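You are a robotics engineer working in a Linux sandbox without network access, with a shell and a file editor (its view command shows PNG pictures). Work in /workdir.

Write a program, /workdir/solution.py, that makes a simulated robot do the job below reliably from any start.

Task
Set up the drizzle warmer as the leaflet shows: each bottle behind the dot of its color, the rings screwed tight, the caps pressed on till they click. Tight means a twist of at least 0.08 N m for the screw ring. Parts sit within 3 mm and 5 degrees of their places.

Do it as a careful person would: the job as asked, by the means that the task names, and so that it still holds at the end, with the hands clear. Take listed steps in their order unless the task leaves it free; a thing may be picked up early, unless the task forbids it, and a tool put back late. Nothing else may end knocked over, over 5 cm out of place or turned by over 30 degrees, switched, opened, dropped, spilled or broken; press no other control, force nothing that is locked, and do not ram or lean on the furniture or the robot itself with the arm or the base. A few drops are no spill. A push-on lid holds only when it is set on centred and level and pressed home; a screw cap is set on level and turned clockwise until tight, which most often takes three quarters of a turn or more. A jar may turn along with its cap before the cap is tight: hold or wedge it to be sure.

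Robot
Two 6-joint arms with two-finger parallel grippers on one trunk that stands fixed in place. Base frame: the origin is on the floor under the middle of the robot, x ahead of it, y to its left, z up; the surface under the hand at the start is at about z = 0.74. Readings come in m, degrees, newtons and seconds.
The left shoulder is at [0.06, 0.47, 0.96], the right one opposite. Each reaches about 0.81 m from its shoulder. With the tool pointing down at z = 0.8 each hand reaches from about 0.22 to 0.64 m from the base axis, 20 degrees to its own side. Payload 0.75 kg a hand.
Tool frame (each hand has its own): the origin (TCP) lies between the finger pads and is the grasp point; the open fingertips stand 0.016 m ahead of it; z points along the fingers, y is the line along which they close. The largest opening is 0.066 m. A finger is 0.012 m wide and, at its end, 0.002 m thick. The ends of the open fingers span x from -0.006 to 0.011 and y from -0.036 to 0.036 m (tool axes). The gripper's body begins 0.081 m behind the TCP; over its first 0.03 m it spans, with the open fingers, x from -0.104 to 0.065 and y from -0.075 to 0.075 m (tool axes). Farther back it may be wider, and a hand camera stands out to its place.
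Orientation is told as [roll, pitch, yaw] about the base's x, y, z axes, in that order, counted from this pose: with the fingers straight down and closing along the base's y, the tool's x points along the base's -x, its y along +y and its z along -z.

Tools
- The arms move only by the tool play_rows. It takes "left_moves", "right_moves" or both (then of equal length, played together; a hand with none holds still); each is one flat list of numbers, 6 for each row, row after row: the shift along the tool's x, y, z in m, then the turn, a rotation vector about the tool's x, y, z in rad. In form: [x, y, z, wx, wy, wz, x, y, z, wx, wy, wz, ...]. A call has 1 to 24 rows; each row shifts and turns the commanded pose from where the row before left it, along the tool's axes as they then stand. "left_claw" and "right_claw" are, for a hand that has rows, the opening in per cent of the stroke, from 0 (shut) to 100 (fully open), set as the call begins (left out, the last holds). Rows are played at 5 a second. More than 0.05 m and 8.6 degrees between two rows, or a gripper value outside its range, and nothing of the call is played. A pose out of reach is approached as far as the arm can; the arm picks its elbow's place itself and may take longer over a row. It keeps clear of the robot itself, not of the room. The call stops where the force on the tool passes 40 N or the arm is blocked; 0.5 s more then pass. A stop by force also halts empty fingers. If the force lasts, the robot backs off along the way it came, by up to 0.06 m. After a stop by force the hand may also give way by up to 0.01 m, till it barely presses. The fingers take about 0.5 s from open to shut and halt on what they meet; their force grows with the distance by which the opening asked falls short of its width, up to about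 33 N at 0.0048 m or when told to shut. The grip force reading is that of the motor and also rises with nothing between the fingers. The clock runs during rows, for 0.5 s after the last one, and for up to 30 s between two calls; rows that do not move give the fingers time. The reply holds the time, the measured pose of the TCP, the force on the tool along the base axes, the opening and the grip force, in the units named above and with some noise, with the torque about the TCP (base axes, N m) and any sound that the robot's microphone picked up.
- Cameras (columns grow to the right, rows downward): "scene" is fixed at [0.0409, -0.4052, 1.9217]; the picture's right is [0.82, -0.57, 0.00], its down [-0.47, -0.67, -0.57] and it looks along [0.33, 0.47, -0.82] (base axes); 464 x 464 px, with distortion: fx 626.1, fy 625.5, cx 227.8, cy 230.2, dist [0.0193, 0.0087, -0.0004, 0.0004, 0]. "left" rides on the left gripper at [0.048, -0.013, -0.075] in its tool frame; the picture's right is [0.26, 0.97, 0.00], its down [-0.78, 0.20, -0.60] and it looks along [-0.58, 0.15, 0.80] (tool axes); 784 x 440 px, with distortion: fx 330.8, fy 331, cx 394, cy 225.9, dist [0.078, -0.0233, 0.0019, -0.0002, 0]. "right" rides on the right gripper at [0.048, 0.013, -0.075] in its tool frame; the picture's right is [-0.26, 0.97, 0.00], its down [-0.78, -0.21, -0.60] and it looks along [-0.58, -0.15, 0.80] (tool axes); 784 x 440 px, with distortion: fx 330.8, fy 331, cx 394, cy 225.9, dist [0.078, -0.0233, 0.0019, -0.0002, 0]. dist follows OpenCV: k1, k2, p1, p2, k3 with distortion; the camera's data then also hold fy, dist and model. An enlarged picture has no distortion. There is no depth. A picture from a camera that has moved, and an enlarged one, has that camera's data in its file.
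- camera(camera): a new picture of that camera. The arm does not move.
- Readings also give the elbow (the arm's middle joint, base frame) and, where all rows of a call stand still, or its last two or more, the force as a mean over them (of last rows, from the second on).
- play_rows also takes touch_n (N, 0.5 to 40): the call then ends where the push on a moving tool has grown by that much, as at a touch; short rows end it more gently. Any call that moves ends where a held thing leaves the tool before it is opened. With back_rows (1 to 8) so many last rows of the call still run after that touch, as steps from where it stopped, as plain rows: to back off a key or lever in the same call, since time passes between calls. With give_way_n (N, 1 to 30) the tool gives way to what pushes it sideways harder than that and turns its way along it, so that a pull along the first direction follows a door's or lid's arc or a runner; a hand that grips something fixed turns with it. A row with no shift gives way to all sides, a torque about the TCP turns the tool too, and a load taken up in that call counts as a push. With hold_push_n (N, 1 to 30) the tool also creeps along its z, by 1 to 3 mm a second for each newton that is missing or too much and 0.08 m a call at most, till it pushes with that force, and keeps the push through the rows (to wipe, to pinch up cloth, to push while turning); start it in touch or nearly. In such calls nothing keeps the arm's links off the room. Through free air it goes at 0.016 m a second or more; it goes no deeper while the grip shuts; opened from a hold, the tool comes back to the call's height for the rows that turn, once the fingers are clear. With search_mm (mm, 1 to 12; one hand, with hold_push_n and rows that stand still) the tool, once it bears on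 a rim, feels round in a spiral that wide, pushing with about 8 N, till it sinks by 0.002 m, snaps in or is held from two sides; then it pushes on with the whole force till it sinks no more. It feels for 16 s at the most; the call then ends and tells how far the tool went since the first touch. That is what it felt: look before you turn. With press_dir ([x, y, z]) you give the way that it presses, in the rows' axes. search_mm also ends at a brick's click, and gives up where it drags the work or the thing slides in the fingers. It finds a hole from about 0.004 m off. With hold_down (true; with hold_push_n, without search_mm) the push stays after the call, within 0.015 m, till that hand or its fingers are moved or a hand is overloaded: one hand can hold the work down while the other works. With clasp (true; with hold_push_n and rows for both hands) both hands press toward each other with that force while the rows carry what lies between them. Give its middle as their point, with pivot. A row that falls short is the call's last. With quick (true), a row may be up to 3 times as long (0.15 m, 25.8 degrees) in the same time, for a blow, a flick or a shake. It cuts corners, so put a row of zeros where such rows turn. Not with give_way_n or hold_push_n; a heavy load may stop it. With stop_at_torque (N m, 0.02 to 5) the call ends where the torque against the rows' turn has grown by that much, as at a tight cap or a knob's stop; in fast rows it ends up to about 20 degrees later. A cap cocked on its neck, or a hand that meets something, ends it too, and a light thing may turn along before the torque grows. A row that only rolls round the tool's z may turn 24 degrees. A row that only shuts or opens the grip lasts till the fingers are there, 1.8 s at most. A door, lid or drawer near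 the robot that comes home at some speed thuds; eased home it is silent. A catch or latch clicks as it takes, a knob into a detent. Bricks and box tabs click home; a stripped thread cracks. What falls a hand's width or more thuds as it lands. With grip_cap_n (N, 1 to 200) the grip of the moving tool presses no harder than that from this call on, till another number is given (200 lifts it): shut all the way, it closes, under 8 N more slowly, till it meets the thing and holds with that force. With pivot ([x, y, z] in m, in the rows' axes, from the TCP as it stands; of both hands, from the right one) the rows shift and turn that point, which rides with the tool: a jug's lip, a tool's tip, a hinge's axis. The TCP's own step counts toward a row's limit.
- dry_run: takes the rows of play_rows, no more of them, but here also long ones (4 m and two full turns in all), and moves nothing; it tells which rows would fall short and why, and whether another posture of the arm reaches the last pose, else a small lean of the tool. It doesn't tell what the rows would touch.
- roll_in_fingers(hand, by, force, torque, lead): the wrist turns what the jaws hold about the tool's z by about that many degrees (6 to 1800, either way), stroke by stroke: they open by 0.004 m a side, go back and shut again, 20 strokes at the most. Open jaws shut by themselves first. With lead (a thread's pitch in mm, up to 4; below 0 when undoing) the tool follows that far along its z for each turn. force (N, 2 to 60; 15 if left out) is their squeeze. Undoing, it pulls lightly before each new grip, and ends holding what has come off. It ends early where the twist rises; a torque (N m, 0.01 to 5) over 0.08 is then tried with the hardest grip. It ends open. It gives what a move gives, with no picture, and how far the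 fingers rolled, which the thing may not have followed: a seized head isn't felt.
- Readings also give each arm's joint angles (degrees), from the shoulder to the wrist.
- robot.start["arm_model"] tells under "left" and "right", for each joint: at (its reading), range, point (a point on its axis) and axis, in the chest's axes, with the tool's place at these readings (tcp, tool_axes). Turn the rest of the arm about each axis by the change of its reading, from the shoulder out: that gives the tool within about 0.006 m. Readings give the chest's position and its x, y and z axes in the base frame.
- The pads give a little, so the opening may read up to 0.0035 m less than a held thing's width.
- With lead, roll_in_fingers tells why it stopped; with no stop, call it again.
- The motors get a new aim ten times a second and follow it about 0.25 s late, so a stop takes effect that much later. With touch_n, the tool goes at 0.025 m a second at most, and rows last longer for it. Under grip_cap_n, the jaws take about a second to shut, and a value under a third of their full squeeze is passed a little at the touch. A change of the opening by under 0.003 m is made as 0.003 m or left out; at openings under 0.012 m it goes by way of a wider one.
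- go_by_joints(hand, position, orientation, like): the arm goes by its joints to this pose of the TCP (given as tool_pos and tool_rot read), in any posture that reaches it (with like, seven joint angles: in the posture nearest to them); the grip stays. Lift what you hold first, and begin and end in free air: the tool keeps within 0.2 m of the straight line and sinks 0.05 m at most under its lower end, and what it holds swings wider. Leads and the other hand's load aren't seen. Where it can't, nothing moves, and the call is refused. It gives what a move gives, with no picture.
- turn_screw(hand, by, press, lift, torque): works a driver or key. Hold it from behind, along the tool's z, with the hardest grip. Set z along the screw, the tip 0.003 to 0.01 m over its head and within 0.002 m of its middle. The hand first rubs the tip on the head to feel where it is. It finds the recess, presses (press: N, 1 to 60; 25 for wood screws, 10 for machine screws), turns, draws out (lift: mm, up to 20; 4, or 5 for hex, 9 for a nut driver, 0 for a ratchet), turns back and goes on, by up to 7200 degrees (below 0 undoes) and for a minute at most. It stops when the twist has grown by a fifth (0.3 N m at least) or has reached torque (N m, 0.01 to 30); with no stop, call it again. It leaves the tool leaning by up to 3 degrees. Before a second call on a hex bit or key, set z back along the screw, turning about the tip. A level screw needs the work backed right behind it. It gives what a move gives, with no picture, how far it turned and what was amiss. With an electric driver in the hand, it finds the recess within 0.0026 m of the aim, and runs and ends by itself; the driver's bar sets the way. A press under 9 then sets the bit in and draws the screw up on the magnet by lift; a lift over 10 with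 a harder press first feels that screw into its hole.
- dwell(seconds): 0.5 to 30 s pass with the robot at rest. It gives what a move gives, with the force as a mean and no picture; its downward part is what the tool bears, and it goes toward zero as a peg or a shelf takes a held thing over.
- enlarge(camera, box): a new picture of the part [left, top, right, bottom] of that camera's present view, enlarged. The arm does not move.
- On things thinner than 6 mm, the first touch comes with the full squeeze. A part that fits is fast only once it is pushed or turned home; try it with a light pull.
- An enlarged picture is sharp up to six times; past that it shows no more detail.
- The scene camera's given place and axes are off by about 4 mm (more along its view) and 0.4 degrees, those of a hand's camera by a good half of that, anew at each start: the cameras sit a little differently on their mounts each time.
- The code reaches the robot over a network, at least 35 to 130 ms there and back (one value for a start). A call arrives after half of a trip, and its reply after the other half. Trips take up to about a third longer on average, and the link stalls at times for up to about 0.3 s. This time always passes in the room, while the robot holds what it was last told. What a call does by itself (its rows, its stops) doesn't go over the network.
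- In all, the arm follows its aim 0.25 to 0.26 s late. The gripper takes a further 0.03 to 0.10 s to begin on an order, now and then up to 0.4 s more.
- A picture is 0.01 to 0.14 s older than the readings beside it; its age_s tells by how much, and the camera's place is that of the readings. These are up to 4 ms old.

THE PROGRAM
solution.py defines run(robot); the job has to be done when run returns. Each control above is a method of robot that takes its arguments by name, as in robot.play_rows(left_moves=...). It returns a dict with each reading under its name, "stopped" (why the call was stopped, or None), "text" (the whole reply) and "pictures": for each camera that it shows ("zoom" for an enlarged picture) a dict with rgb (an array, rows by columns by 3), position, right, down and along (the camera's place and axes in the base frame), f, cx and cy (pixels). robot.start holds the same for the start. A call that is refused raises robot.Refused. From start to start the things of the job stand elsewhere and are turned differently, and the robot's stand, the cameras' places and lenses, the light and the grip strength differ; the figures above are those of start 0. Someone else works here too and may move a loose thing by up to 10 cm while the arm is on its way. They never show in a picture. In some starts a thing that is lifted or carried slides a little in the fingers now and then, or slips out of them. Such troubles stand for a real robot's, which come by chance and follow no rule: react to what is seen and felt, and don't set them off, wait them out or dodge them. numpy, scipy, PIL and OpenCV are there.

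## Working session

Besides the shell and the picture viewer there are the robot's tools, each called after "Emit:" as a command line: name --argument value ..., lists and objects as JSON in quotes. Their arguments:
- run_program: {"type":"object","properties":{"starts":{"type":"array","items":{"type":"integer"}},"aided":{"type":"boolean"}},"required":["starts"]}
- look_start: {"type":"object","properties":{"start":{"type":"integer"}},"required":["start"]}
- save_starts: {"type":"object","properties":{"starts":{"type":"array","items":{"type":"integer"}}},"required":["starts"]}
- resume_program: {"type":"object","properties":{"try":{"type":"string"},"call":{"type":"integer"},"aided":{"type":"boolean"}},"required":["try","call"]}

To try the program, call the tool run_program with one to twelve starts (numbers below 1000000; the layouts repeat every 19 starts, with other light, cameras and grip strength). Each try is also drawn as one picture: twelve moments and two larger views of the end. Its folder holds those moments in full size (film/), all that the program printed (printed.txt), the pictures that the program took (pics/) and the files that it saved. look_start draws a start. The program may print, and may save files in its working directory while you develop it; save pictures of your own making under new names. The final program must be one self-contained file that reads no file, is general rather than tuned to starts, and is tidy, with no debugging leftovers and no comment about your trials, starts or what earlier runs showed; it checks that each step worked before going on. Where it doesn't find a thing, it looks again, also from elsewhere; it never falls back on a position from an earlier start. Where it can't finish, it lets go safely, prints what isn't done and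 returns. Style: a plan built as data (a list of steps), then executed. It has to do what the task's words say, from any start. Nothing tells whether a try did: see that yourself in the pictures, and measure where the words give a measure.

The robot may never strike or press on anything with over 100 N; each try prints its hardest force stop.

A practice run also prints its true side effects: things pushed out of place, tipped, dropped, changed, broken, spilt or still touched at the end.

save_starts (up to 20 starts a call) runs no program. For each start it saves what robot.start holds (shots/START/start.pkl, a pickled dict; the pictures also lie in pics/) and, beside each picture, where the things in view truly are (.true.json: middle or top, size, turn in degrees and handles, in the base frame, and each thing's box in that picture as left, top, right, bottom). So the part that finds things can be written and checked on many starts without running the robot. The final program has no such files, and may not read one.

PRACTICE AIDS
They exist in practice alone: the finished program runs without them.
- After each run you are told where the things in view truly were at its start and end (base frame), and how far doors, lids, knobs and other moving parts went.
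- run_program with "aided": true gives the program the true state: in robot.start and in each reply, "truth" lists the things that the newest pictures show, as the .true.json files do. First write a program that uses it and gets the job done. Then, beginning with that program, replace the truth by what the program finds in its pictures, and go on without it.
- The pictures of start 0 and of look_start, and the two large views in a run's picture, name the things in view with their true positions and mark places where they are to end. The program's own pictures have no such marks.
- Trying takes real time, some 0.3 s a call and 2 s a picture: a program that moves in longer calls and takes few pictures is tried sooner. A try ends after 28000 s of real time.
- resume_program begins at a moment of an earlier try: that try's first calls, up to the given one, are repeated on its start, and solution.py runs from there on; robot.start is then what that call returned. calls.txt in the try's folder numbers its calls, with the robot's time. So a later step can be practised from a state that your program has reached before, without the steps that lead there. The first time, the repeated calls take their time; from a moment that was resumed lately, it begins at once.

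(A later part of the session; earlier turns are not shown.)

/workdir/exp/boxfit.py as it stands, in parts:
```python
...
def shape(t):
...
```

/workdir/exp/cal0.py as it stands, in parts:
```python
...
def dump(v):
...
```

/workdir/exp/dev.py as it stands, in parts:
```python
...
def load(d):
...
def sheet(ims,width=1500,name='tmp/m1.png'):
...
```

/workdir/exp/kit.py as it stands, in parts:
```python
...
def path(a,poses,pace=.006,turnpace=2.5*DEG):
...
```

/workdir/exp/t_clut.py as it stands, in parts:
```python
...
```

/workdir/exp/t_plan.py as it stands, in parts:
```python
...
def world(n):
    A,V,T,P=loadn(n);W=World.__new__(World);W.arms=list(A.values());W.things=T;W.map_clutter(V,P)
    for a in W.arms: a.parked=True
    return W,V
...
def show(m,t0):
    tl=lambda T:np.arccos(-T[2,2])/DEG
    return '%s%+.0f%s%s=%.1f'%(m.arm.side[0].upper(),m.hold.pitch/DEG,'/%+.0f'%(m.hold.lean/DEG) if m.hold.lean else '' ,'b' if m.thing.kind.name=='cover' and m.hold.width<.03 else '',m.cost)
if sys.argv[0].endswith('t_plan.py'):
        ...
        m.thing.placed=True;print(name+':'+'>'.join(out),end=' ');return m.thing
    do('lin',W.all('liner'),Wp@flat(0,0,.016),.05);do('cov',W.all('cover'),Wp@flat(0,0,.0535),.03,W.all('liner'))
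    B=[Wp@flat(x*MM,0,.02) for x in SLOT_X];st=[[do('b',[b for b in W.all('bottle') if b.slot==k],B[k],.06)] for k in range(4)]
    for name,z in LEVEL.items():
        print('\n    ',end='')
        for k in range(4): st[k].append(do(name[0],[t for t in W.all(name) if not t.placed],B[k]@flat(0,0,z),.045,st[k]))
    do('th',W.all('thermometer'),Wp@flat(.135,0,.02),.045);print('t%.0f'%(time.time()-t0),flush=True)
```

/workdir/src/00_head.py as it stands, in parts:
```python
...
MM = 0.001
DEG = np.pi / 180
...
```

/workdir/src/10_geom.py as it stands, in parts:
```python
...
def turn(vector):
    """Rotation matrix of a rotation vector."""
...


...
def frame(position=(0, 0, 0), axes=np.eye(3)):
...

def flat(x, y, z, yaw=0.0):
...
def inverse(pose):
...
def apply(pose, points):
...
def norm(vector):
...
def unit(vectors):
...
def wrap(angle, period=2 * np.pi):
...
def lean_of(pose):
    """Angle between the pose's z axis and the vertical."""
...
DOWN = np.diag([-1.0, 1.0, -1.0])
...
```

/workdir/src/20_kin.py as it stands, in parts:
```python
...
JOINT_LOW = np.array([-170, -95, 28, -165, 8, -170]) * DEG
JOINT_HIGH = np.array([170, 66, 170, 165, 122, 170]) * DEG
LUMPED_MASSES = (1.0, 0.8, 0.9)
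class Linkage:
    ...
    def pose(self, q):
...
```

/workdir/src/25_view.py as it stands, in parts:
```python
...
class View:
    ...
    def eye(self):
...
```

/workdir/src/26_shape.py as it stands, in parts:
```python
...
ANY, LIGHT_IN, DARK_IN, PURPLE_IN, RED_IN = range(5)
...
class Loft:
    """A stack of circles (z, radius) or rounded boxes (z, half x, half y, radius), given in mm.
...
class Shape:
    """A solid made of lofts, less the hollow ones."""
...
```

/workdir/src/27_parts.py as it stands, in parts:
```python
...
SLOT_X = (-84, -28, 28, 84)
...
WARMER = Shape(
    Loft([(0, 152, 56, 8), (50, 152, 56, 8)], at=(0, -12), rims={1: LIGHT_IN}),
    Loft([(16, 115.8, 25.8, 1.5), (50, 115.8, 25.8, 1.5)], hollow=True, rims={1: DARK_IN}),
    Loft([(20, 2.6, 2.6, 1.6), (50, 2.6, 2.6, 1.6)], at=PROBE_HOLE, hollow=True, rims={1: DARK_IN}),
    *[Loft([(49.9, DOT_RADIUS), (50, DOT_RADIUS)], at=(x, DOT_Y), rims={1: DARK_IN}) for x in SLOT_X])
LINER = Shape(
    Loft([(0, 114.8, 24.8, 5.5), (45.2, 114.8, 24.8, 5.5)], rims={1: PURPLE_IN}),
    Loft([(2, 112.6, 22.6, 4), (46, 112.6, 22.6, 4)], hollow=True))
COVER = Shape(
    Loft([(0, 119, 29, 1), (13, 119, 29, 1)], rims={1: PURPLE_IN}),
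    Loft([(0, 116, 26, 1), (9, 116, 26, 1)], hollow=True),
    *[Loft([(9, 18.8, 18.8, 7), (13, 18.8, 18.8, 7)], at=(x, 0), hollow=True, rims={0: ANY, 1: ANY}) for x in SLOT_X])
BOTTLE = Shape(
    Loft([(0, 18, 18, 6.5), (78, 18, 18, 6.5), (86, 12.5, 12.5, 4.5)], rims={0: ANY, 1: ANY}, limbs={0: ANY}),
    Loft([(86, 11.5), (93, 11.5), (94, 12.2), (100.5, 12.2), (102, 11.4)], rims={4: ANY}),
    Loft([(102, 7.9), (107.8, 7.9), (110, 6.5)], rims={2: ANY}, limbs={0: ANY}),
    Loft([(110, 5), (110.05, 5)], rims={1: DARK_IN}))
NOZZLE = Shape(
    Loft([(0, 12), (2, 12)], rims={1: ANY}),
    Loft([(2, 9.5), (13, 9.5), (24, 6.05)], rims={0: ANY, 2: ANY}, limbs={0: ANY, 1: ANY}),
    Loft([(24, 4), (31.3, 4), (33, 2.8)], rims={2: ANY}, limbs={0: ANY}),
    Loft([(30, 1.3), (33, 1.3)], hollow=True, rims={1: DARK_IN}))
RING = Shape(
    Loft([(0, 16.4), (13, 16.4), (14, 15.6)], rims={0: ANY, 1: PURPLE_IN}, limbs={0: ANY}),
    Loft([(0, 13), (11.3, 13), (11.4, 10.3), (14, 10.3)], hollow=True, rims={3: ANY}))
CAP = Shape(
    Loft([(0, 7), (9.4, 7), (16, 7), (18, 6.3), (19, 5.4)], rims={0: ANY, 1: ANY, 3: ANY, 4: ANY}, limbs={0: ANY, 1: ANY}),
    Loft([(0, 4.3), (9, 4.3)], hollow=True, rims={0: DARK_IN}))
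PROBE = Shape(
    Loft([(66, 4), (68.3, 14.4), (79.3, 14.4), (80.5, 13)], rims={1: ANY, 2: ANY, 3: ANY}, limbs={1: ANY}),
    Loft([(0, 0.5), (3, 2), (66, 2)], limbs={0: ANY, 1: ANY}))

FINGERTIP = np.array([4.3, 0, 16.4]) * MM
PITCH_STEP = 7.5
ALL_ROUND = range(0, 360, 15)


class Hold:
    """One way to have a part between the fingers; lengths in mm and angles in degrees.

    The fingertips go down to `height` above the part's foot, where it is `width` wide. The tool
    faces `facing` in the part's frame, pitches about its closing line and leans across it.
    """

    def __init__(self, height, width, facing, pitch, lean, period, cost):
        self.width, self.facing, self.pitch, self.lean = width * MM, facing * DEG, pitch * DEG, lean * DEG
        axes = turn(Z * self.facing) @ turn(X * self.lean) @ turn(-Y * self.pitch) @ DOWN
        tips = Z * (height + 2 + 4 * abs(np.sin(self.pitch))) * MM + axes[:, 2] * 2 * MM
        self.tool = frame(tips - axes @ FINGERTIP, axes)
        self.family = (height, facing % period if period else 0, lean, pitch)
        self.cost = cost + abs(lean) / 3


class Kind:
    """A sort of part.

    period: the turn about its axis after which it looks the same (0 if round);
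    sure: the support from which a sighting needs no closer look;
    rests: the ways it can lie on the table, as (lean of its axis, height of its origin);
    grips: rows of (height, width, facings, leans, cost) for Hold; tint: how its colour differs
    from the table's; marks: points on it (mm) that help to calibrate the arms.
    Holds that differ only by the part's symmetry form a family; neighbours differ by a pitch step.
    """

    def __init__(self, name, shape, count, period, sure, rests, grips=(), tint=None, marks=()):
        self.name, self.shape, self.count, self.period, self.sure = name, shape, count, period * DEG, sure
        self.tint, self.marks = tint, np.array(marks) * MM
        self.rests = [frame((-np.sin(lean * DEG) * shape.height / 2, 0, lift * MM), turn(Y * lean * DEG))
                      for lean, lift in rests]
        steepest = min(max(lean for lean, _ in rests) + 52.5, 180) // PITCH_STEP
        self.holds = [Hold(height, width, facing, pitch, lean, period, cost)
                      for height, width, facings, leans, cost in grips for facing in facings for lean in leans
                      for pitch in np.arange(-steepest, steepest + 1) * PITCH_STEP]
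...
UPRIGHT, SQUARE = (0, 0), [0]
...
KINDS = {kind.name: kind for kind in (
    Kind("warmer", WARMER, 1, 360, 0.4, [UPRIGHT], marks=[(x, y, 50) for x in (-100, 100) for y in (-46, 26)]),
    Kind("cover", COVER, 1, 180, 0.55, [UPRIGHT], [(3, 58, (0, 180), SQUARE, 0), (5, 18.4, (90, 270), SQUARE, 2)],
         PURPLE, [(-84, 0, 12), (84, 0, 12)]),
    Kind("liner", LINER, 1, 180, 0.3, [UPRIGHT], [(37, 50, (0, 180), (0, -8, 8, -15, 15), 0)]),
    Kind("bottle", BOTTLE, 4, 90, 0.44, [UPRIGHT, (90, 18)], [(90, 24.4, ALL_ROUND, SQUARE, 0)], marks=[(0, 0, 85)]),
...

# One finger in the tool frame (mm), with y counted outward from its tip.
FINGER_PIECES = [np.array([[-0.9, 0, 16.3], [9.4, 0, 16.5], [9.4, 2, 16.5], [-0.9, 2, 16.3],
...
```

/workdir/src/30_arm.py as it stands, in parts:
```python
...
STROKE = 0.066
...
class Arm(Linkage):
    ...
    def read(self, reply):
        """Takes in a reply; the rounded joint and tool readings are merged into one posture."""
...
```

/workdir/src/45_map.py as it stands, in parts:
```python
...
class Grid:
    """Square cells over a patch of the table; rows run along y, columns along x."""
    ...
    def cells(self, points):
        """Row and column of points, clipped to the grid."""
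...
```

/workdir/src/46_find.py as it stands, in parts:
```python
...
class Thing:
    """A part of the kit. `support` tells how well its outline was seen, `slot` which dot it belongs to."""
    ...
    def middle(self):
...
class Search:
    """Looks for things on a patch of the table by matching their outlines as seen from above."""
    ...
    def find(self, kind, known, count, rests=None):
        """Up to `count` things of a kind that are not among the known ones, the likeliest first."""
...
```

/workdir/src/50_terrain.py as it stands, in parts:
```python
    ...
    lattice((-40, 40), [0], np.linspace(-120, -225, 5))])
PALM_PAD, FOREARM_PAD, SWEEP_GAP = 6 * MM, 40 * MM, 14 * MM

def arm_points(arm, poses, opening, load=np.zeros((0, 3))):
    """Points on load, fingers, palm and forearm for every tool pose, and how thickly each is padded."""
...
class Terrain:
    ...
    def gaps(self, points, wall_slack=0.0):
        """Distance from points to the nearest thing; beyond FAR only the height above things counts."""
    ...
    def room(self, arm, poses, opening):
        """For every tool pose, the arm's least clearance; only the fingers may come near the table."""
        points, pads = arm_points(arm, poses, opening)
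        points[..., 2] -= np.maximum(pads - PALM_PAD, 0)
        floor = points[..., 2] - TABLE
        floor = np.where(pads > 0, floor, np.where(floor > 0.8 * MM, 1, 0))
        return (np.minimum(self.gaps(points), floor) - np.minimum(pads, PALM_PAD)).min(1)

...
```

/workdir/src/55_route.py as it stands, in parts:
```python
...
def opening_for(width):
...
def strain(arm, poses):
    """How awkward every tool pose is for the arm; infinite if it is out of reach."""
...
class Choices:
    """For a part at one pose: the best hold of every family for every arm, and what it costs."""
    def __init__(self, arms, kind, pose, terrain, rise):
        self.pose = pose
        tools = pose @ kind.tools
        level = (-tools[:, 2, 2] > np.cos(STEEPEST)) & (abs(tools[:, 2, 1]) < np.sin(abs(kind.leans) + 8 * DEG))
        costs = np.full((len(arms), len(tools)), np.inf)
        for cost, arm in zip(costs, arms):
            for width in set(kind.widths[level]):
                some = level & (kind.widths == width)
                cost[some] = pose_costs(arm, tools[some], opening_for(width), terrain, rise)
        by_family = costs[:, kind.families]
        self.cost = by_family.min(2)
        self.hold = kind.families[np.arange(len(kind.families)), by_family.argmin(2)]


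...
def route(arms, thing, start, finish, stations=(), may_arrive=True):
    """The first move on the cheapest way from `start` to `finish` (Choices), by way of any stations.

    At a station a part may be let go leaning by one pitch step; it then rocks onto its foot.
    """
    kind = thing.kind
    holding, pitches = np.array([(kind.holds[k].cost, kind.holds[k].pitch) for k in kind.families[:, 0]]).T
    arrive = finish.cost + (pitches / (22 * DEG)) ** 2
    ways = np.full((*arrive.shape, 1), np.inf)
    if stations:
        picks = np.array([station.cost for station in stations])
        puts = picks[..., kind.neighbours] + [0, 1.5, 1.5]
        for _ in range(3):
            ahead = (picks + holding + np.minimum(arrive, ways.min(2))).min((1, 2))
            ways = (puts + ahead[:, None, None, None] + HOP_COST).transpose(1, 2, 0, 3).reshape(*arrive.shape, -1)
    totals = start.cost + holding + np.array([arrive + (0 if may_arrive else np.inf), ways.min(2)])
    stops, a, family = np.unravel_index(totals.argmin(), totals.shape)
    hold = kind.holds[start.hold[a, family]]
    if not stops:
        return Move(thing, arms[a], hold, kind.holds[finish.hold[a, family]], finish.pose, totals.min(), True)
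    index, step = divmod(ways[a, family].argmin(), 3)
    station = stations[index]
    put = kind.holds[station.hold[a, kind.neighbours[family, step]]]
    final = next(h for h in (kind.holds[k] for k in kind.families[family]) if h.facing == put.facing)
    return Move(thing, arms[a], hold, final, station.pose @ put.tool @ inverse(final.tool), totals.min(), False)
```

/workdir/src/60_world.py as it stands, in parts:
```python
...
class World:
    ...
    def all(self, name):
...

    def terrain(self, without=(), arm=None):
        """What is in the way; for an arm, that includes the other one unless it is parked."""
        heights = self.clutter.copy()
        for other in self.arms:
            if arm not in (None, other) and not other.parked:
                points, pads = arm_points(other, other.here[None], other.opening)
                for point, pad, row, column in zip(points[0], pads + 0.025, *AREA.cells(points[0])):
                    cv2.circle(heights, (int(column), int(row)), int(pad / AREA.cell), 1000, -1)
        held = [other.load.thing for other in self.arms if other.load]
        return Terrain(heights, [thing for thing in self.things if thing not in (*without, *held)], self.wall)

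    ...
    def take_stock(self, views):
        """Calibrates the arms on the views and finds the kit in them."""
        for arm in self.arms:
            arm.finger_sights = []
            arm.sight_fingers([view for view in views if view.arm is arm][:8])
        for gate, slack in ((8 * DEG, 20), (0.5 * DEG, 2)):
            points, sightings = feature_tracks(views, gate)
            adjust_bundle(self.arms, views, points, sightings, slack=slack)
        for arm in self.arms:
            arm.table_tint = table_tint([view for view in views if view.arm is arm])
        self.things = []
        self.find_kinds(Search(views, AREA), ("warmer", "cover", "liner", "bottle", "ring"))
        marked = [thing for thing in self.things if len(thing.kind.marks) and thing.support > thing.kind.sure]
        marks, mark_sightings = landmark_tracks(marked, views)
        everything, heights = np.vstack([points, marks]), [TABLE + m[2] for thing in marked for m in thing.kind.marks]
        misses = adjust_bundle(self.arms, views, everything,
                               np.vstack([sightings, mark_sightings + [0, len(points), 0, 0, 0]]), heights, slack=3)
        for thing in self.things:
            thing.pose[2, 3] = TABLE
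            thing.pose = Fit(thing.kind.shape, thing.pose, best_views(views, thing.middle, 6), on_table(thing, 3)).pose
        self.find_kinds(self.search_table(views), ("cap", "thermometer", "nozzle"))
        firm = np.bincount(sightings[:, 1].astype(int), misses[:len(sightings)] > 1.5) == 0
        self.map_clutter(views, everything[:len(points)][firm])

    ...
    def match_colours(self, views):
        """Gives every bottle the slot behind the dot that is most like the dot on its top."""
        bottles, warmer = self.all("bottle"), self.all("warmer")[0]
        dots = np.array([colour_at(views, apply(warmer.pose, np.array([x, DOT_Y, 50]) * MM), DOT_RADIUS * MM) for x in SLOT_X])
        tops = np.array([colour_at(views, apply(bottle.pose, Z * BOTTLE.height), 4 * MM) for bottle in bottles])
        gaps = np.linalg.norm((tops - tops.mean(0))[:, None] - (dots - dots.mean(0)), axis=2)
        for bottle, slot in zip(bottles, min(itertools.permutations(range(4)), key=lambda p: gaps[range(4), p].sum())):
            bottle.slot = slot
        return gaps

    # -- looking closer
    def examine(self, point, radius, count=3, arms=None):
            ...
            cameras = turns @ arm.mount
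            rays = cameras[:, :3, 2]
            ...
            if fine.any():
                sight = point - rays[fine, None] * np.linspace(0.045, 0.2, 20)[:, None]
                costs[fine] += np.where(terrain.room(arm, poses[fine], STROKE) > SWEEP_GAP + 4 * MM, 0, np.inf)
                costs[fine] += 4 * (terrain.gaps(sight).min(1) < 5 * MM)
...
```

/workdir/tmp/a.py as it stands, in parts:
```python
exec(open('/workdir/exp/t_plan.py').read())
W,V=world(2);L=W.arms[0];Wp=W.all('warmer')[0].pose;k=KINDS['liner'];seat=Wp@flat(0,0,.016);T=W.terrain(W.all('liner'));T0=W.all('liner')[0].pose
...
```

View /workdir/tmp/m1.png

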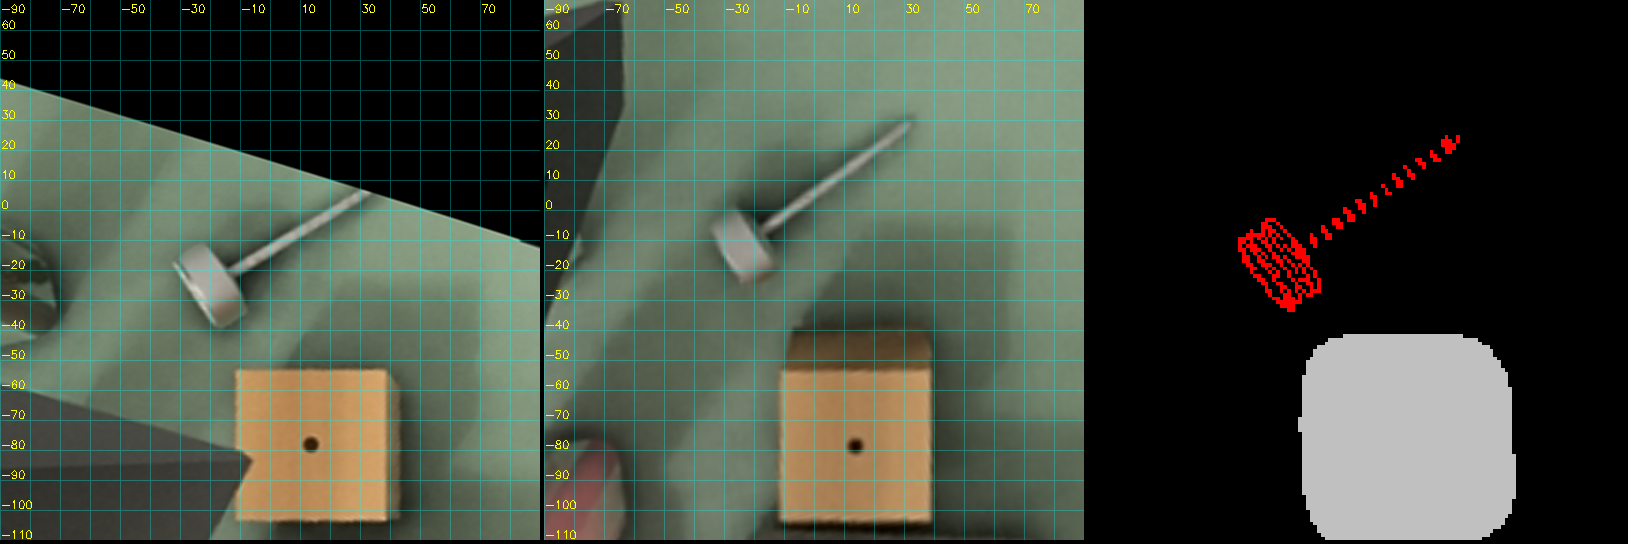

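```bash
cd /workdir && python - <<'E'
p='/workdir/src/27_parts.py';s=open(p).read()
s=s.replace('''

FINGERTIP =''','''
STAND = Shape(
    Loft([(0, 25, 25, 1), (42, 25, 25, 1)], rims={1: ANY}),
    Loft([(10, 2.6), (42, 2.6)], hollow=True, rims={1: DARK_IN}))

FINGERTIP =''',1).replace("\n\nSTAND = Shape","\nSTAND = Shape")
s=s.replace('''[(37, 50, (0, 180), (0, -8, 8, -15, 15), 0)]),''','''[(37, 50, (0, 180), SQUARE, 0), (35, 49, (0, 180), (-14, 14), 0)]),
    Kind("stand", STAND, 1, 90, 0.5, [UPRIGHT]),''')
open(p,'w').write(s)
p='/workdir/src/60_world.py';s=open(p).read()
s=s.replace('("warmer", "cover", "liner", "bottle", "ring")','("warmer", "cover", "liner", "stand", "bottle", "ring")')
s=s.rstrip('\n')+'''

    def clearing_move(self, thing, later):
        """The move that brings a thing to the front, if the things `later` would get in the way of it."""
        now = Choices(self.arms, thing.kind, thing.pose, self.terrain([thing]), 0.05)
        then = Choices(self.arms, thing.kind, thing.pose, self.terrain([thing, *self.all("bottle")], more=later), 0.05)
        if then.cost.min() > now.cost.min() + HOP_COST / 2:
            stations = self.stations(thing)
            return route(self.arms, thing, now, min(stations, key=lambda s: s.cost[0].min()), stations, False)


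'''
s=s.replace("def terrain(self, without=(), arm=None):","def terrain(self, without=(), arm=None, more=()):")
s=s.replace("[thing for thing in self.things if thing not in (*without, *held)]","[thing for thing in (*self.things, *more) if thing not in (*without, *held)]")
open(p,'w').write(s)
p='/workdir/exp/t_plan.py';s=open(p).read()
s=s.replace("W.things=T;","W.things=T;import os\n    if not os.path.exists(f'tmp/stand_{n}.pkl'):\n        f=Search(V,Grid((.3,.3),(.75,.75),1.25*MM)).find(KINDS['stand'],T,2);print('stand',[round(t.support,2) for t in f]);pickle.dump(f[0].pose,open(f'tmp/stand_{n}.pkl','wb'))\n    T.append(Thing(KINDS['stand'],pickle.load(open(f'tmp/stand_{n}.pkl','rb'))));")
s=s.replace("Wp@flat(0,0,.016),.05)","Wp@flat(0,0,.028),.04)")
s=s.replace("for x in SLOT_X];st=","""for x in SLOT_X]
    later=[Thing(KINDS[k],b@flat(0,0,z)) for b in B for k,z in(('bottle',0),('ring',.093),('cap',.1267))]
    for t in W.things:
        if t.kind.name in('nozzle','ring','cap','thermometer'):
            m=W.clearing_move(t,later)
            if m: print('CLEAR',t.kind.name[:3],show(m,0),end=' ');t.pose=m.target
    st=""").replace("print('\\n    ',end='')","pass")
open(p,'w').write(s)
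E
export OMP_NUM_THREADS=1 OPENBLAS_NUM_THREADS=1; (python exp/t_plan.py 0 1 2 3 4 5 6 7 8 9 > tmp/c0.txt 2>&1 &  python exp/t_plan.py 10 11 12 13 14 15 16 17 18 > tmp/c1.txt 2>&1; wait); cat tmp/c0.txt tmp/c1.txt | sed -E 's/ [bnrc]:L\+(0|7|15)=[01]\.[0-9]//g' | paste - -
```

```text
stand [0.93, 0.4]	0 wall 0.753 col 0.17 0.47 lin:L+0=0.4 cov:L+0=0.9 CLEAR noz L-7=7.3 n:L+22=2.8 n:R+22=7.9>L+7=0.2 r:L+22=3.1 r:L-180=inf c:R+38=10.9>L+0=0.0 c:R+52=11.1>L+7=0.2 th:L+52=9.6 t4
stand [0.96, 0.43]	1 wall 0.654 col 0.18 0.44 lin:L+0=0.7 cov:L+0=1.3 b:L+15=2.5 n:R+0=4.7>L+7=0.6 n:R+0=5.9>L+15=1.8 r:R+15=5.1>L+7=0.5 r:R+22=8.0>L+15=1.7 c:L+22=3.5 c:R+7=5.0>L+15=0.8 c:R+52=9.9 th:L-82=10.7>R+38=6.1 t5
stand [0.92, 0.42]	2 wall 0.654 col 0.16 0.39 lin:L+7/+14=8.6 cov:L+15b=5.0 b:L+22=2.5 b:L+22=2.8 b:L+30=4.3 n:L+22=2.1 n:R+15=7.0>L+22=2.5 n:R+38=13.1>L+30=3.9 r:L+22=2.5 r:L+22=3.9 r:R+22=10.5>L+30=4.4 c:R+7=6.2>L+22=2.1 c:R+7=6.3>L+22=2.1 c:R-45=12.9>L+22=3.0 c:R+45=14.7>L+30=4.1 th:L-82=13.3>L+45=9.1 t5
stand [0.92, 0.43]	3 wall 0.655 col 0.15 0.46 lin:L+0=0.4 cov:L+0=1.0 n:R+0=4.5>L+7=0.4 n:R+15=5.0>L+7=0.2 n:R+30=8.1>L+15=1.0 r:L+15=2.2 r:R+22=6.5>L+15=0.9 c:L+22=3.1 c:L+22=3.8 c:R+7=4.5>L+7=0.4 c:R-90=13.3>L-45=8.9 th:L+98=11.1>R+38=6.3 t5
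stand [0.94, 0.43]	4 wall 0.700 col 0.04 0.49 lin:L+0=0.2 cov:L+0=1.2 n:L+15=2.3 n:R+38=8.8>L+7=0.3 r:L-180=inf c:L+22=2.7 c:R+15=4.7>L+0=0.1 c:L-52=12.7 th:L-82=12.6>L-38=7.8 t4
stand [0.96, 0.53]	5 wall 0.705 col 0.14 0.41 lin:L+0=0.3 cov:L+0=1.3 n:L+15=3.2 n:R+7=4.3>L+0=0.2 r:R+38=8.9>L+0=0.0 c:R+7=4.4>L+0=0.0 c:R+22=6.2>L+0=0.1 c:R-45=10.0>L+0=0.0 th:L+38=6.6 t5
stand [0.96, 0.35]	6 wall 0.701 col 0.08 0.45 lin:L+0=0.5 cov:L+0=1.3 CLEAR noz L-15=8.2 n:R+7=4.4>L+0=0.2 n:R+7=4.5>L+7=0.3 r:L+15=2.7 r:L+22=4.3 c:L+15=2.1 c:R+7=4.5>L+7=0.3 c:L-180=inf th:L+82=11.3>L+38=6.8 t5
stand [0.97, 0.4]	7 wall 0.651 col 0.09 0.51 lin:L+0=0.4 cov:L+0=1.4 n:L+30=5.0 n:R+22=6.9>L+15=0.8 r:L+15=2.1 r:R+7=4.6>L+7=0.2 r:R+45=11.4>L+7=0.8 c:R+7=4.3>L+0=0.1 c:R+22=6.1>L+0=0.1 c:R+98=13.0>L-45=8.8 c:R+105=14.1>L-45=8.8 th:L+38=10.2 t6
stand [0.97, 0.39]	8 wall 0.753 col 0.12 0.4 lin:L+0=0.4 cov:L+0=1.5 n:R+15=5.5>L+0=0.2 c:R+22=5.7>L+0=0.0 c:R-75=14.7>L-45=8.8 th:L+75=10.4>L-30=6.0 t5
stand [0.97, 0.5]	9 wall 0.658 col 0.18 0.43 lin:L+0=0.3 cov:L+0=0.7 n:R+0=4.3>L+0=0.1 n:R+15=5.3>L+7=0.3 r:L+15=2.0 r:R+22=6.1>L+7=0.3 c:R+7=4.3>L+0=0.1 c:R+0=4.4>L+7=0.4 c:R+105=13.6>L-45=8.9 th:L+98=14.3>R+38=6.2 t6
stand [0.94, 0.39]	10 wall 0.659 col 0.1 0.49 lin:L+0=0.4 cov:L+0=1.3 n:R+7=4.5>L+7=0.3 n:R+30=8.4>L+7=0.2 r:L+15=2.4 r:L+22=3.0 r:R+15=5.5>L+7=0.3 c:R+7=4.4>L+0=0.2 c:R+0=4.4>L+7=0.3 c:R+7=4.5>L+7=0.3 c:R+7=4.8>L+7=0.5 th:L+38=6.8 t5
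stand [0.93, 0.31]	11 wall 0.704 col 0.12 0.39 lin:L+0=0.6 cov:L+0=1.6 b:L-15=2.2 n:R+0=4.6>L+7=0.5 n:L+30=5.6 n:L-158=inf r:L+15=2.2 r:L-180=inf c:L+22=3.0 c:R+15=5.8>L+7=0.6 c:L-180=inf th:L-75=12.8>L-38=8.2 t4
stand [0.97, 0.44]	12 wall 0.655 col 0.2 0.44 lin:L+0=0.4 cov:L+0=1.4 n:R+0=4.5>L+7=0.3 n:R+0=4.4>L+7=0.4 n:R+22=6.5>L+15=0.9 r:R+15=5.4>L+15=0.9 c:L+22=3.0 c:R+7=4.4>L+0=0.0 c:R+38=8.7>L+7=0.2 c:R-90=13.4>L-45=9.0 th:L+98=11.3>R+38=6.6 t6
stand [0.94, 0.42]	13 wall 0.651 col 0.22 0.46 lin:L+15=2.7 cov:L-7=3.1 b:L+22=2.4 n:R+7=5.1>L+15=1.0 n:R+7=5.5>L+15=1.1 n:L-158=inf r:L+30=4.6 r:R+22=6.4>L+7=0.8 r:L-30=6.8 r:R+30=10.4>L+22=2.6 c:R+7=4.7>L+7=0.4 c:R+7=5.3>L+15=1.0 c:R+30=8.3>L+15=1.3 c:R+30=9.9>L+22=2.3 th:L+105=16.0>L+45=9.1 t5
stand [0.93, 0.46]	14 wall 0.649 col 0.21 0.41 lin:L+0=0.2 cov:L+0=0.7 CLEAR noz L-15=10.3 CLEAR noz L-7=5.8 n:R+15=5.0>L+7=0.2 r:L+22=3.0 r:L+22=3.3 r:R+15=5.0>L+7=0.2 c:L+15=2.4 c:L+22=3.3 c:R+15=4.7>L+0=0.1 c:R+15=5.8>L+7=0.3 th:L-38=7.7 t4
stand [0.96, 0.37]	15 wall 0.648 col 0.1 0.37 lin:L+30=5.7 cov:L+22b=5.5 b:L+22=2.3 b:L+30=4.0 b:L+38=6.9 n:R+7=6.3>L+22=2.0 n:R+15=8.5>L+30=3.8 n:R+30=13.7>L+38=6.2 r:L+22=3.4 r:L+30=4.7 r:R+15=9.2>L+30=4.1 r:R+22=15.0>L+38=9.0 c:R+7=5.2>L+15=0.9 c:R+7=6.2>L+22=2.0 c:R+38=12.2>L+30=3.8 c:R-68=17.4>L-45=9.6 th:L-128=inf t5
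stand [0.89, 0.49]	16 wall 0.753 col 0.05 0.5 lin:L+0=0.4 cov:L+0=0.8 CLEAR noz L-7=6.1 n:L+22=3.6 n:R+45=10.5>L+0=0.0 c:R+7=4.3>L+0=0.0 c:L+30=4.7 c:R+98=13.1>L-45=8.8 th:L+75=10.3>L-30=6.1 t6
stand [0.97, 0.34]	17 wall 0.659 col 0.14 0.46 lin:L+0=0.3 cov:L+0=0.8 r:L+22=2.9 r:L+22=4.3 r:R+22=6.1>L+7=0.2 c:R+15=4.6>L+0=0.1 c:R-90=13.2>L-45=8.7 c:R+52=10.4>L+7=0.2 th:L+38=8.3 t5
stand [0.94, 0.38]	18 wall 0.703 col 0.08 0.5 lin:L+0=0.5 cov:L+0=1.0 n:R+0=4.6>L+7=0.6 n:R+30=8.0>L+7=0.6 r:L+15=2.1 r:L+30=4.9 r:R+45=11.3>L+7=0.5 c:L+22=3.7 c:R+15=4.9>L+7=0.2 c:R+30=8.0>L+15=0.9 th:L+38=7.5 t4
```

```bash
cd /workdir && sed -i 's|arrive = finish.cost + (pitches / (22 \* DEG)) \*\* 2|arrive = finish.cost + (pitches / (22 * DEG)) ** 2 + (pitches / (38 * DEG)) ** 6|' src/55_route.py && cat > tmp/a.py <<'E'
exec(open('/workdir/exp/t_plan.py').read())
ims=[]
for n in (0,4,6,11,13,15):
    W,V=world(n);W.things=[t for t in W.things if t.kind.name not in('liner','cover')];Wp=W.all('warmer')[0].pose
    im=np.clip(W.terrain().layers[...,0]*3,0,255).astype(np.uint8);im=np.dstack([im]*3)
    for t in W.things:
        if t.kind.name in('nozzle','ring','cap','thermometer'):
            T=W.terrain([t]+W.all('bottle'));c=Choices(W.arms,t.kind,t.pose,T,.05).cost.min()
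            if c>6:
                r,cc=AREA.cells(t.middle);cv2.circle(im,(int(cc),int(r)),22,(255,0,0),2)
                print(n,t.kind.name,t.middle.round(3)*1000,'lean',round(lean_of(t.pose)/DEG),'cost %.1f'%c,'in warmer frame',apply(inverse(Wp),t.middle)[:2]/MM,'R',[round(norm((t.middle-a.shoulder)[:2]),3) for a in W.arms])
                for a in W.arms:
                    P=t.pose@t.kind.tools;P=P[(-P[:,2,2]>.6)&(abs(P[:,2,1])<.14)];s=np.maximum(strain(a,P),strain(a,P+frame(Z*.05)-np.eye(4)));ok=np.isfinite(s)
                    if ok.any():
                        pts,pads=arm_points(a,P[ok],opening_for(t.kind.widths[0]));g=T.gaps(pts)
                        print('     ',a.side,ok.sum(),'min tilt %.0f'%(np.arccos(-P[ok,2,2].min())/DEG),'room',T.room(a,P[ok],opening_for(t.kind.widths[0])).max()/MM,'fingers',g[:,pads==0].min(1).max()/MM,'palm',g[:,pads==PALM_PAD].min(1).max()/MM)
    ims.append(cv2.resize(im[::-1],None,fx=.55,fy=.55,interpolation=cv2.INTER_AREA))
sheet(ims,1800)
E
python tmp/a.py
```

```text
0 ring [ 603.00   88.00  747.00] lean 0 cost inf in warmer frame [ 192.08   55.07] R [0.664, 0.779]
      left 46 min tilt 23 room 0.0 fingers 6.254949650688977 palm 18.255514475910044
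4 ring [ 580.00   43.00  747.00] lean 0 cost inf in warmer frame [ 211.90   10.67] R [0.673, 0.73]
      left 40 min tilt 30 room 0.0 fingers 0.450476073746528 palm 14.178889275108395
6 cap [618.00 -85.00 747.00] lean 90 cost inf in warmer frame [ 304.28  102.37] R [0.787, 0.678]
11 ring [ 630.00   52.00  747.00] lean 0 cost inf in warmer frame [ 210.40   25.21] R [0.707, 0.773]
      left 14 min tilt 38 room -6.0 fingers 0.0 palm 0.0
11 cap [ 641.00 -108.00  747.00] lean 90 cost inf in warmer frame [ 369.50   14.52] R [0.819, 0.685]
11 nozzle [613.00 -15.00 757.00] lean 0 cost inf in warmer frame [273.77  -1.11] R [0.735, 0.716]
      right 8 min tilt 45 room -1.9191060140183231 fingers 40.586899756341 palm 14.028480147351875
13 nozzle [ 690.00  146.00  757.00] lean 0 cost inf in warmer frame [  47.86  105.37] R [0.708, 0.881]
      left 10 min tilt 45 room -6.0 fingers 0.0 palm 0.0
```

View /workdir/tmp/m1.png

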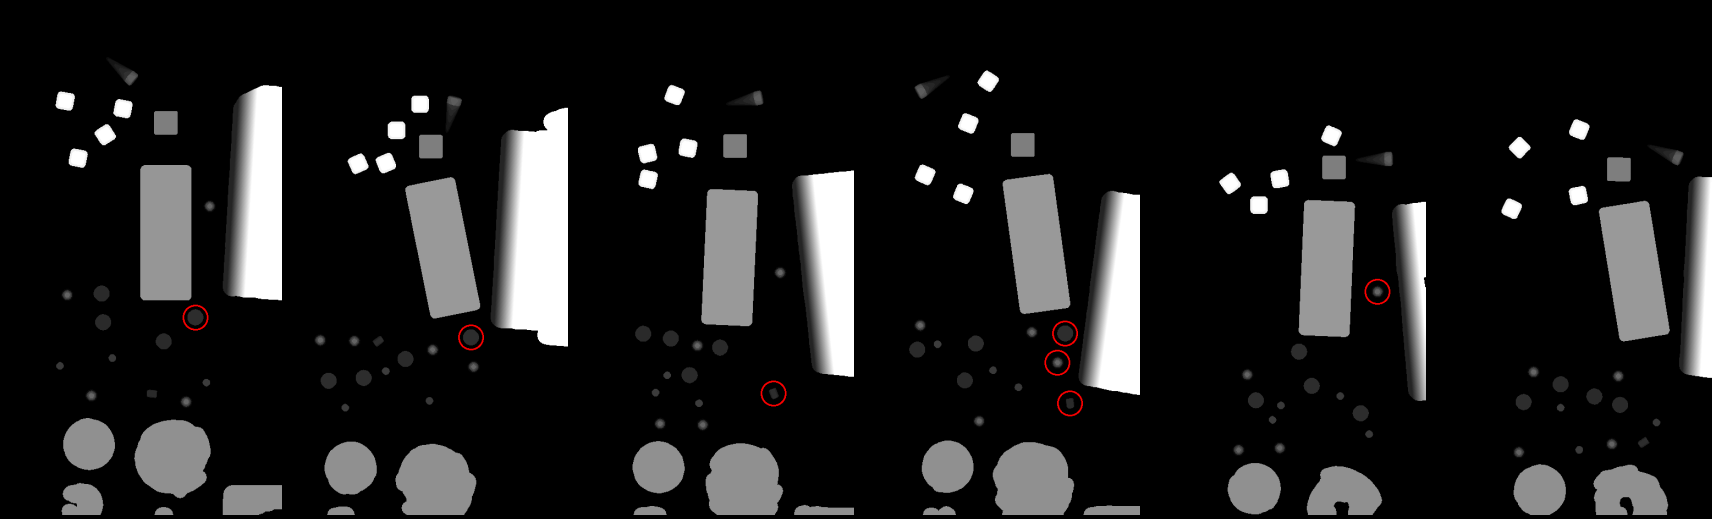

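```bash
cd /workdir && python - <<'E'
p='/workdir/src/20_kin.py';s=open(p).read()
s=s.replace("[170, 66, 170, 165, 122, 170]","[170, 69, 170, 165, 122, 170]")
open(p,'w').write(s)
p='/workdir/src/27_parts.py';s=open(p).read()
a=s.index('FINGERTIP =');b=s.index('# One finger in the tool frame')
s=s[:a]+'''FINGERTIP = np.array([4.3, 0, 16.4]) * MM
PITCH_STEP = 7.5
ALL_ROUND = np.arange(0, 360, 7.5)


class Grip:
    """Where the fingers take a part (mm, degrees): their tips `height` above its foot, where it is
    `width` wide. The tool may face `facings` in the part's frame, pitch about its closing line by
    up to `pitch`, and leans across that line by `lean`. A `makeshift` serves only to move the part.
    """

    def __init__(self, height, width, pitch, facings=ALL_ROUND, lean=0, cost=0.0, makeshift=False):
        self.height, self.width, self.lean = height * MM, width * MM, lean * DEG
        self.pitches = np.arange(-(pitch // PITCH_STEP), pitch // PITCH_STEP + 1) * PITCH_STEP
        self.facings, self.cost, self.makeshift = facings, cost, makeshift


class Hold:
    """A grip at one facing and pitch; `tool` is the tool's pose in the part's frame."""

    def __init__(self, grip, facing, pitch):
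        self.grip, self.facing, self.pitch = grip, facing * DEG, pitch * DEG
        axes = turn(Z * self.facing) @ turn(X * grip.lean) @ turn(-Y * self.pitch) @ DOWN
        tips = Z * (grip.height + (2 + 4 * abs(np.sin(self.pitch))) * MM) + axes[:, 2] * 2 * MM
        self.tool = frame(tips - axes @ FINGERTIP, axes)


class Kind:
    """A sort of part.

    period: the turn about its axis after which it looks the same (0 if round);
    sure: the support from which a sighting needs no closer look;
    rests: the ways it can lie on the table, as (lean of its axis, height of its origin);
    tint: how its colour differs from the table's; marks: points on it (mm) that help to calibrate.
    Holds that differ only by the part's symmetry form a family; neighbours differ by a pitch step.
    """

    def __init__(self, name, shape, count, period, sure, rests, grips=(), tint=None, marks=()):
        self.name, self.shape, self.count, self.period, self.sure = name, shape, count, period * DEG, sure
        self.tint, self.marks = tint, np.array(marks) * MM
        self.rests = [frame((-np.sin(lean * DEG) * shape.height / 2, 0, lift * MM), turn(Y * lean * DEG))
                      for lean, lift in rests]
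        self.holds, members = [], {}
        for grip in grips:
            for facing, pitch in itertools.product(grip.facings, grip.pitches):
                members.setdefault((grip, facing % period if period else 0, pitch), []).append(len(self.holds))
                self.holds.append(Hold(grip, facing, pitch))
        self.tools = np.array([hold.tool for hold in self.holds])
        self.widths, self.leans = np.array([(hold.grip.width, hold.grip.lean) for hold in self.holds]).reshape(-1, 2).T
        self.families = np.array(list(members.values()))
        order = {family: index for index, family in enumerate(members)}
        self.neighbours = np.array([[order.get((grip, facing, pitch + step * PITCH_STEP), index) for step in (0, -1, 1)]
                                    for (grip, facing, pitch), index in order.items()])


UPRIGHT, ALONG, ACROSS = (0, 0), (0, 180), (90, 270)
PURPLE, RED = unit(np.array([[1, -6, 5], [9, -5, -4.0]]))
KINDS = {kind.name: kind for kind in (
    Kind("warmer", WARMER, 1, 360, 0.4, [UPRIGHT], marks=[(x, y, 50) for x in (-100, 100) for y in (-46, 26)]),
    Kind("cover", COVER, 1, 180, 0.55, [UPRIGHT], [Grip(3, 58, 45, ALONG), Grip(5, 18.4, 38, ACROSS, cost=2)],
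         PURPLE, [(-84, 0, 12), (84, 0, 12)]),
    Kind("liner", LINER, 1, 180, 0.3, [UPRIGHT],
         [Grip(37, 50, 45, ALONG)] + [Grip(35, 49, 30, ALONG, lean, cost=5) for lean in (-14, 14)]),
    Kind("stand", STAND, 1, 90, 0.6, [UPRIGHT]),
    Kind("bottle", BOTTLE, 4, 90, 0.44, [UPRIGHT, (90, 18)], [Grip(90, 24.4, 143, ALL_ROUND[::2])], marks=[(0, 0, 85)]),
    Kind("ring", RING, 4, 0, 0.55, [UPRIGHT, (90, 16.4), (180, 14)],
         [Grip(4, 32.8, 180), Grip(7, 32.8, 53, cost=2, makeshift=True)], PURPLE, [(0, 0, 11)]),
    Kind("cap", CAP, 4, 0, 0.7, [UPRIGHT, (90, 7), (180, 19)],
         [Grip(5, 14, 180), Grip(7.5, 19, 0, lean=90, cost=2, makeshift=True)], RED),
    Kind("thermometer", PROBE, 1, 0, 0.6, [(79.3, 1.4)], [Grip(69, 28.8, 128)]),
    Kind("nozzle", NOZZLE, 4, 0, 0.6, [UPRIGHT, (105, 12.1)],
         [Grip(5, 19, 158), Grip(24, 8, 53, cost=3, makeshift=True)]))}

'''+s[b:]
open(p,'w').write(s)
p='/workdir/src/55_route.py';s=open(p).read()
s=s.replace("np.sin(abs(kind.leans) + 8 * DEG)","np.sin(abs(wrap(kind.leans, np.pi / 2)) + 5 * DEG)")
s=s.replace('''    holding, pitches = np.array([(kind.holds[k].cost, kind.holds[k].pitch) for k in kind.families[:, 0]]).T
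    arrive = finish.cost + (pitches / (22 * DEG)) ** 2 + (pitches / (38 * DEG)) ** 6
''','''    holding, makeshift, pitch = np.array([(hold.grip.cost, hold.grip.makeshift, hold.pitch)
                                          for hold in (kind.holds[k] for k in kind.families[:, 0])]).T
    arrive = finish.cost + np.where(makeshift, np.inf, (pitch / (22 * DEG)) ** 2 + (pitch / (38 * DEG)) ** 6)
''')
open(p,'w').write(s)
p='/workdir/src/50_terrain.py';s=open(p).read()
s=s.replace("PALM_PAD, FOREARM_PAD, SWEEP_GAP = 6 * MM,","PALM_PAD, FOREARM_PAD, SWEEP_GAP = 1 * MM,")
s=s.replace('''        """For every tool pose, the arm's least clearance; only the fingers may come near the table."""''','''        """For every tool pose, the arm's least clearance; that of the palm counts only half."""''')
s=s.replace("return (np.minimum(self.gaps(points), floor) - np.minimum(pads, PALM_PAD)).min(1)","return ((np.minimum(self.gaps(points), floor) - np.minimum(pads, PALM_PAD)) * np.where(pads > 0, 0.55, 1)).min(1)")
s=s.replace("SWEEP_GAP = 1 * MM, 40 * MM, 14 * MM","SWEEP_GAP = 1 * MM, 40 * MM, 16 * MM")
open(p,'w').write(s)
p='/workdir/src/60_world.py';s=open(p).read()
s=s.replace("terrain.room(arm, poses[fine], STROKE) > SWEEP_GAP + 4 * MM","terrain.room(arm, poses[fine], STROKE) > 13 * MM")
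open(p,'w').write(s)
p='/workdir/exp/t_plan.py';s=open(p).read()
s=s.replace("'/%+.0f'%(m.hold.lean/DEG) if m.hold.lean else '' ,'b' if m.thing.kind.name=='cover' and m.hold.width<.03 else ''","'/%+.0f'%(m.hold.grip.lean/DEG) if m.hold.grip.lean else '' ,'*' if m.hold.grip.cost else ''")
open(p,'w').write(s)
E
cat > exp/plan_all.sh <<'E'
export OMP_NUM_THREADS=1 OPENBLAS_NUM_THREADS=1; (python exp/t_plan.py 0 1 2 3 4 5 6 7 8 9 > tmp/c0.txt 2>&1 &  python exp/t_plan.py 10 11 12 13 14 15 16 17 18 > tmp/c1.txt 2>&1; wait); cat tmp/c0.txt tmp/c1.txt | sed -E 's/ [bnrc]:L\+[0-9]+=[0-3]\.[0-9]//g; s/ [nrc]:R\+[0-9]+=[4-8]\.[0-9]>L\+[0-9]+=[0-3]\.[0-9]//g; s/ wall.*lin:/ lin:/'
E
bash exp/plan_all.sh
```

```text
0 lin:L+0=0.4 cov:L+0=0.9 CLEAR noz L-7=6.4 r:L+22*=14.2>L+7=0.2 c:R+52=10.8>L+7=0.2 th:L+75=10.9>L-30=6.5 t9
1 lin:L+0=0.5 cov:L+0=1.1 r:L+22=4.7 c:R+52=11.5>L+22=2.0 th:L-82=11.5>R+38=7.1 t10
2 lin:L+7/+14*=8.6 cov:L+15*=4.7 b:L+30=4.5 n:R+38=12.7>L+30=4.0 r:R+22=10.1>L+30=4.4 c:R+38=11.7>L+22=2.8 c:R-45=13.8>L+30=4.1 th:L-82=14.4>L-38=10.3 t8
3 lin:L+0=0.3 cov:L+0=0.8 c:R-90=14.8>R+52=10.6>L+15=1.2 th:L+98=12.1>R+38=7.2 t11
4 lin:L+0=0.2 cov:L+0=1.2 r:L+22*=14.0>L+7=0.3 c:L-45=13.8>L+7=0.5 th:L-82=12.7>L-30=7.9 t8
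5 lin:L+0=0.3 cov:L+0=1.3 c:R-45=9.9>L+0=0.0 th:L-30=7.5 t8
6 lin:L+0=0.5 cov:L+0=1.3 CLEAR noz L-15=7.8 c:R-0/+90*=18.9>R+52=9.7>L+7=0.4 th:L+82=11.6>L-30=7.2 t10
7 lin:L+0=0.3 cov:L+0=1.3 n:L+30=4.9 r:R+38=9.5>L+7=0.7 c:R+98=13.6>L-45=9.5>L+7=0.2 c:R+105=15.3>L-45=10.3>L+15=0.9 th:L+38=10.5 t11
8 lin:L+0=0.4 cov:L+0=1.5 c:R-75=14.8>L-45=9.3>L+0=0.0 th:L+75=10.5>L-30=6.2 t8
9 lin:L+0=0.2 cov:L+0=0.7 c:R+105=14.4>L-45=9.9>L+7=0.5 th:L+98=15.1>R+38=7.2 t11
10 lin:L+0=0.3 cov:L+0=1.2 th:L+38=7.9 t9
11 lin:L+0=0.4 cov:L+0=1.4 b:L-15=2.2 n:L+30=5.5 n:R+45=11.6>L+15=1.0 r:L-180=inf c:R-0/+90*=20.6>R+52=10.6>L+15=1.3 th:L-75=13.4>L-38=8.9 t9
12 lin:L+0=0.3 cov:L+0=1.3 c:R-45=13.6>L+15=1.0 th:L+98=12.2>R+38=7.5 t11
13 lin:L+15=2.5 cov:L-7=2.9 n:L-158=inf r:L-30=6.6 r:R+30=9.5>L+22=2.3 c:R+30=9.3>L+22=2.3 th:L+105=16.4>L+38=9.9 t10
14 lin:L+0=0.2 cov:L+0=0.7 CLEAR noz L+15*=8.6 th:L-30=7.2 t8
15 lin:L+30=5.6 cov:L+22*=5.2 b:L+38=7.6 n:R+30=13.8>L+38=6.9 r:L+22=4.0 r:R+15=9.0>L+22=4.2 r:R+22=15.0>L+38=9.4 c:R+38=11.9>L+30=3.9 c:R-68=19.1>L-45=12.1 th:L-128=inf t9
16 lin:L+0=0.4 cov:L+0=0.8 CLEAR noz L-7=6.1 c:L+30=4.5 c:R+98=13.5>L-45=9.3>L+0=0.0 th:L+75=10.4>L-30=6.2 t10
17 lin:L+0=0.3 cov:L+0=0.8 r:L+30=5.2 c:R-90=13.5>L-45=9.2>L+0=0.0 c:R+52=10.2>L+7=0.2 th:L+38=9.1 t9
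18 lin:L+0=0.4 cov:L+0=0.9 r:L+30=4.7 r:R+45=10.6>L+7=0.5 th:L+38=8.1 t8
```

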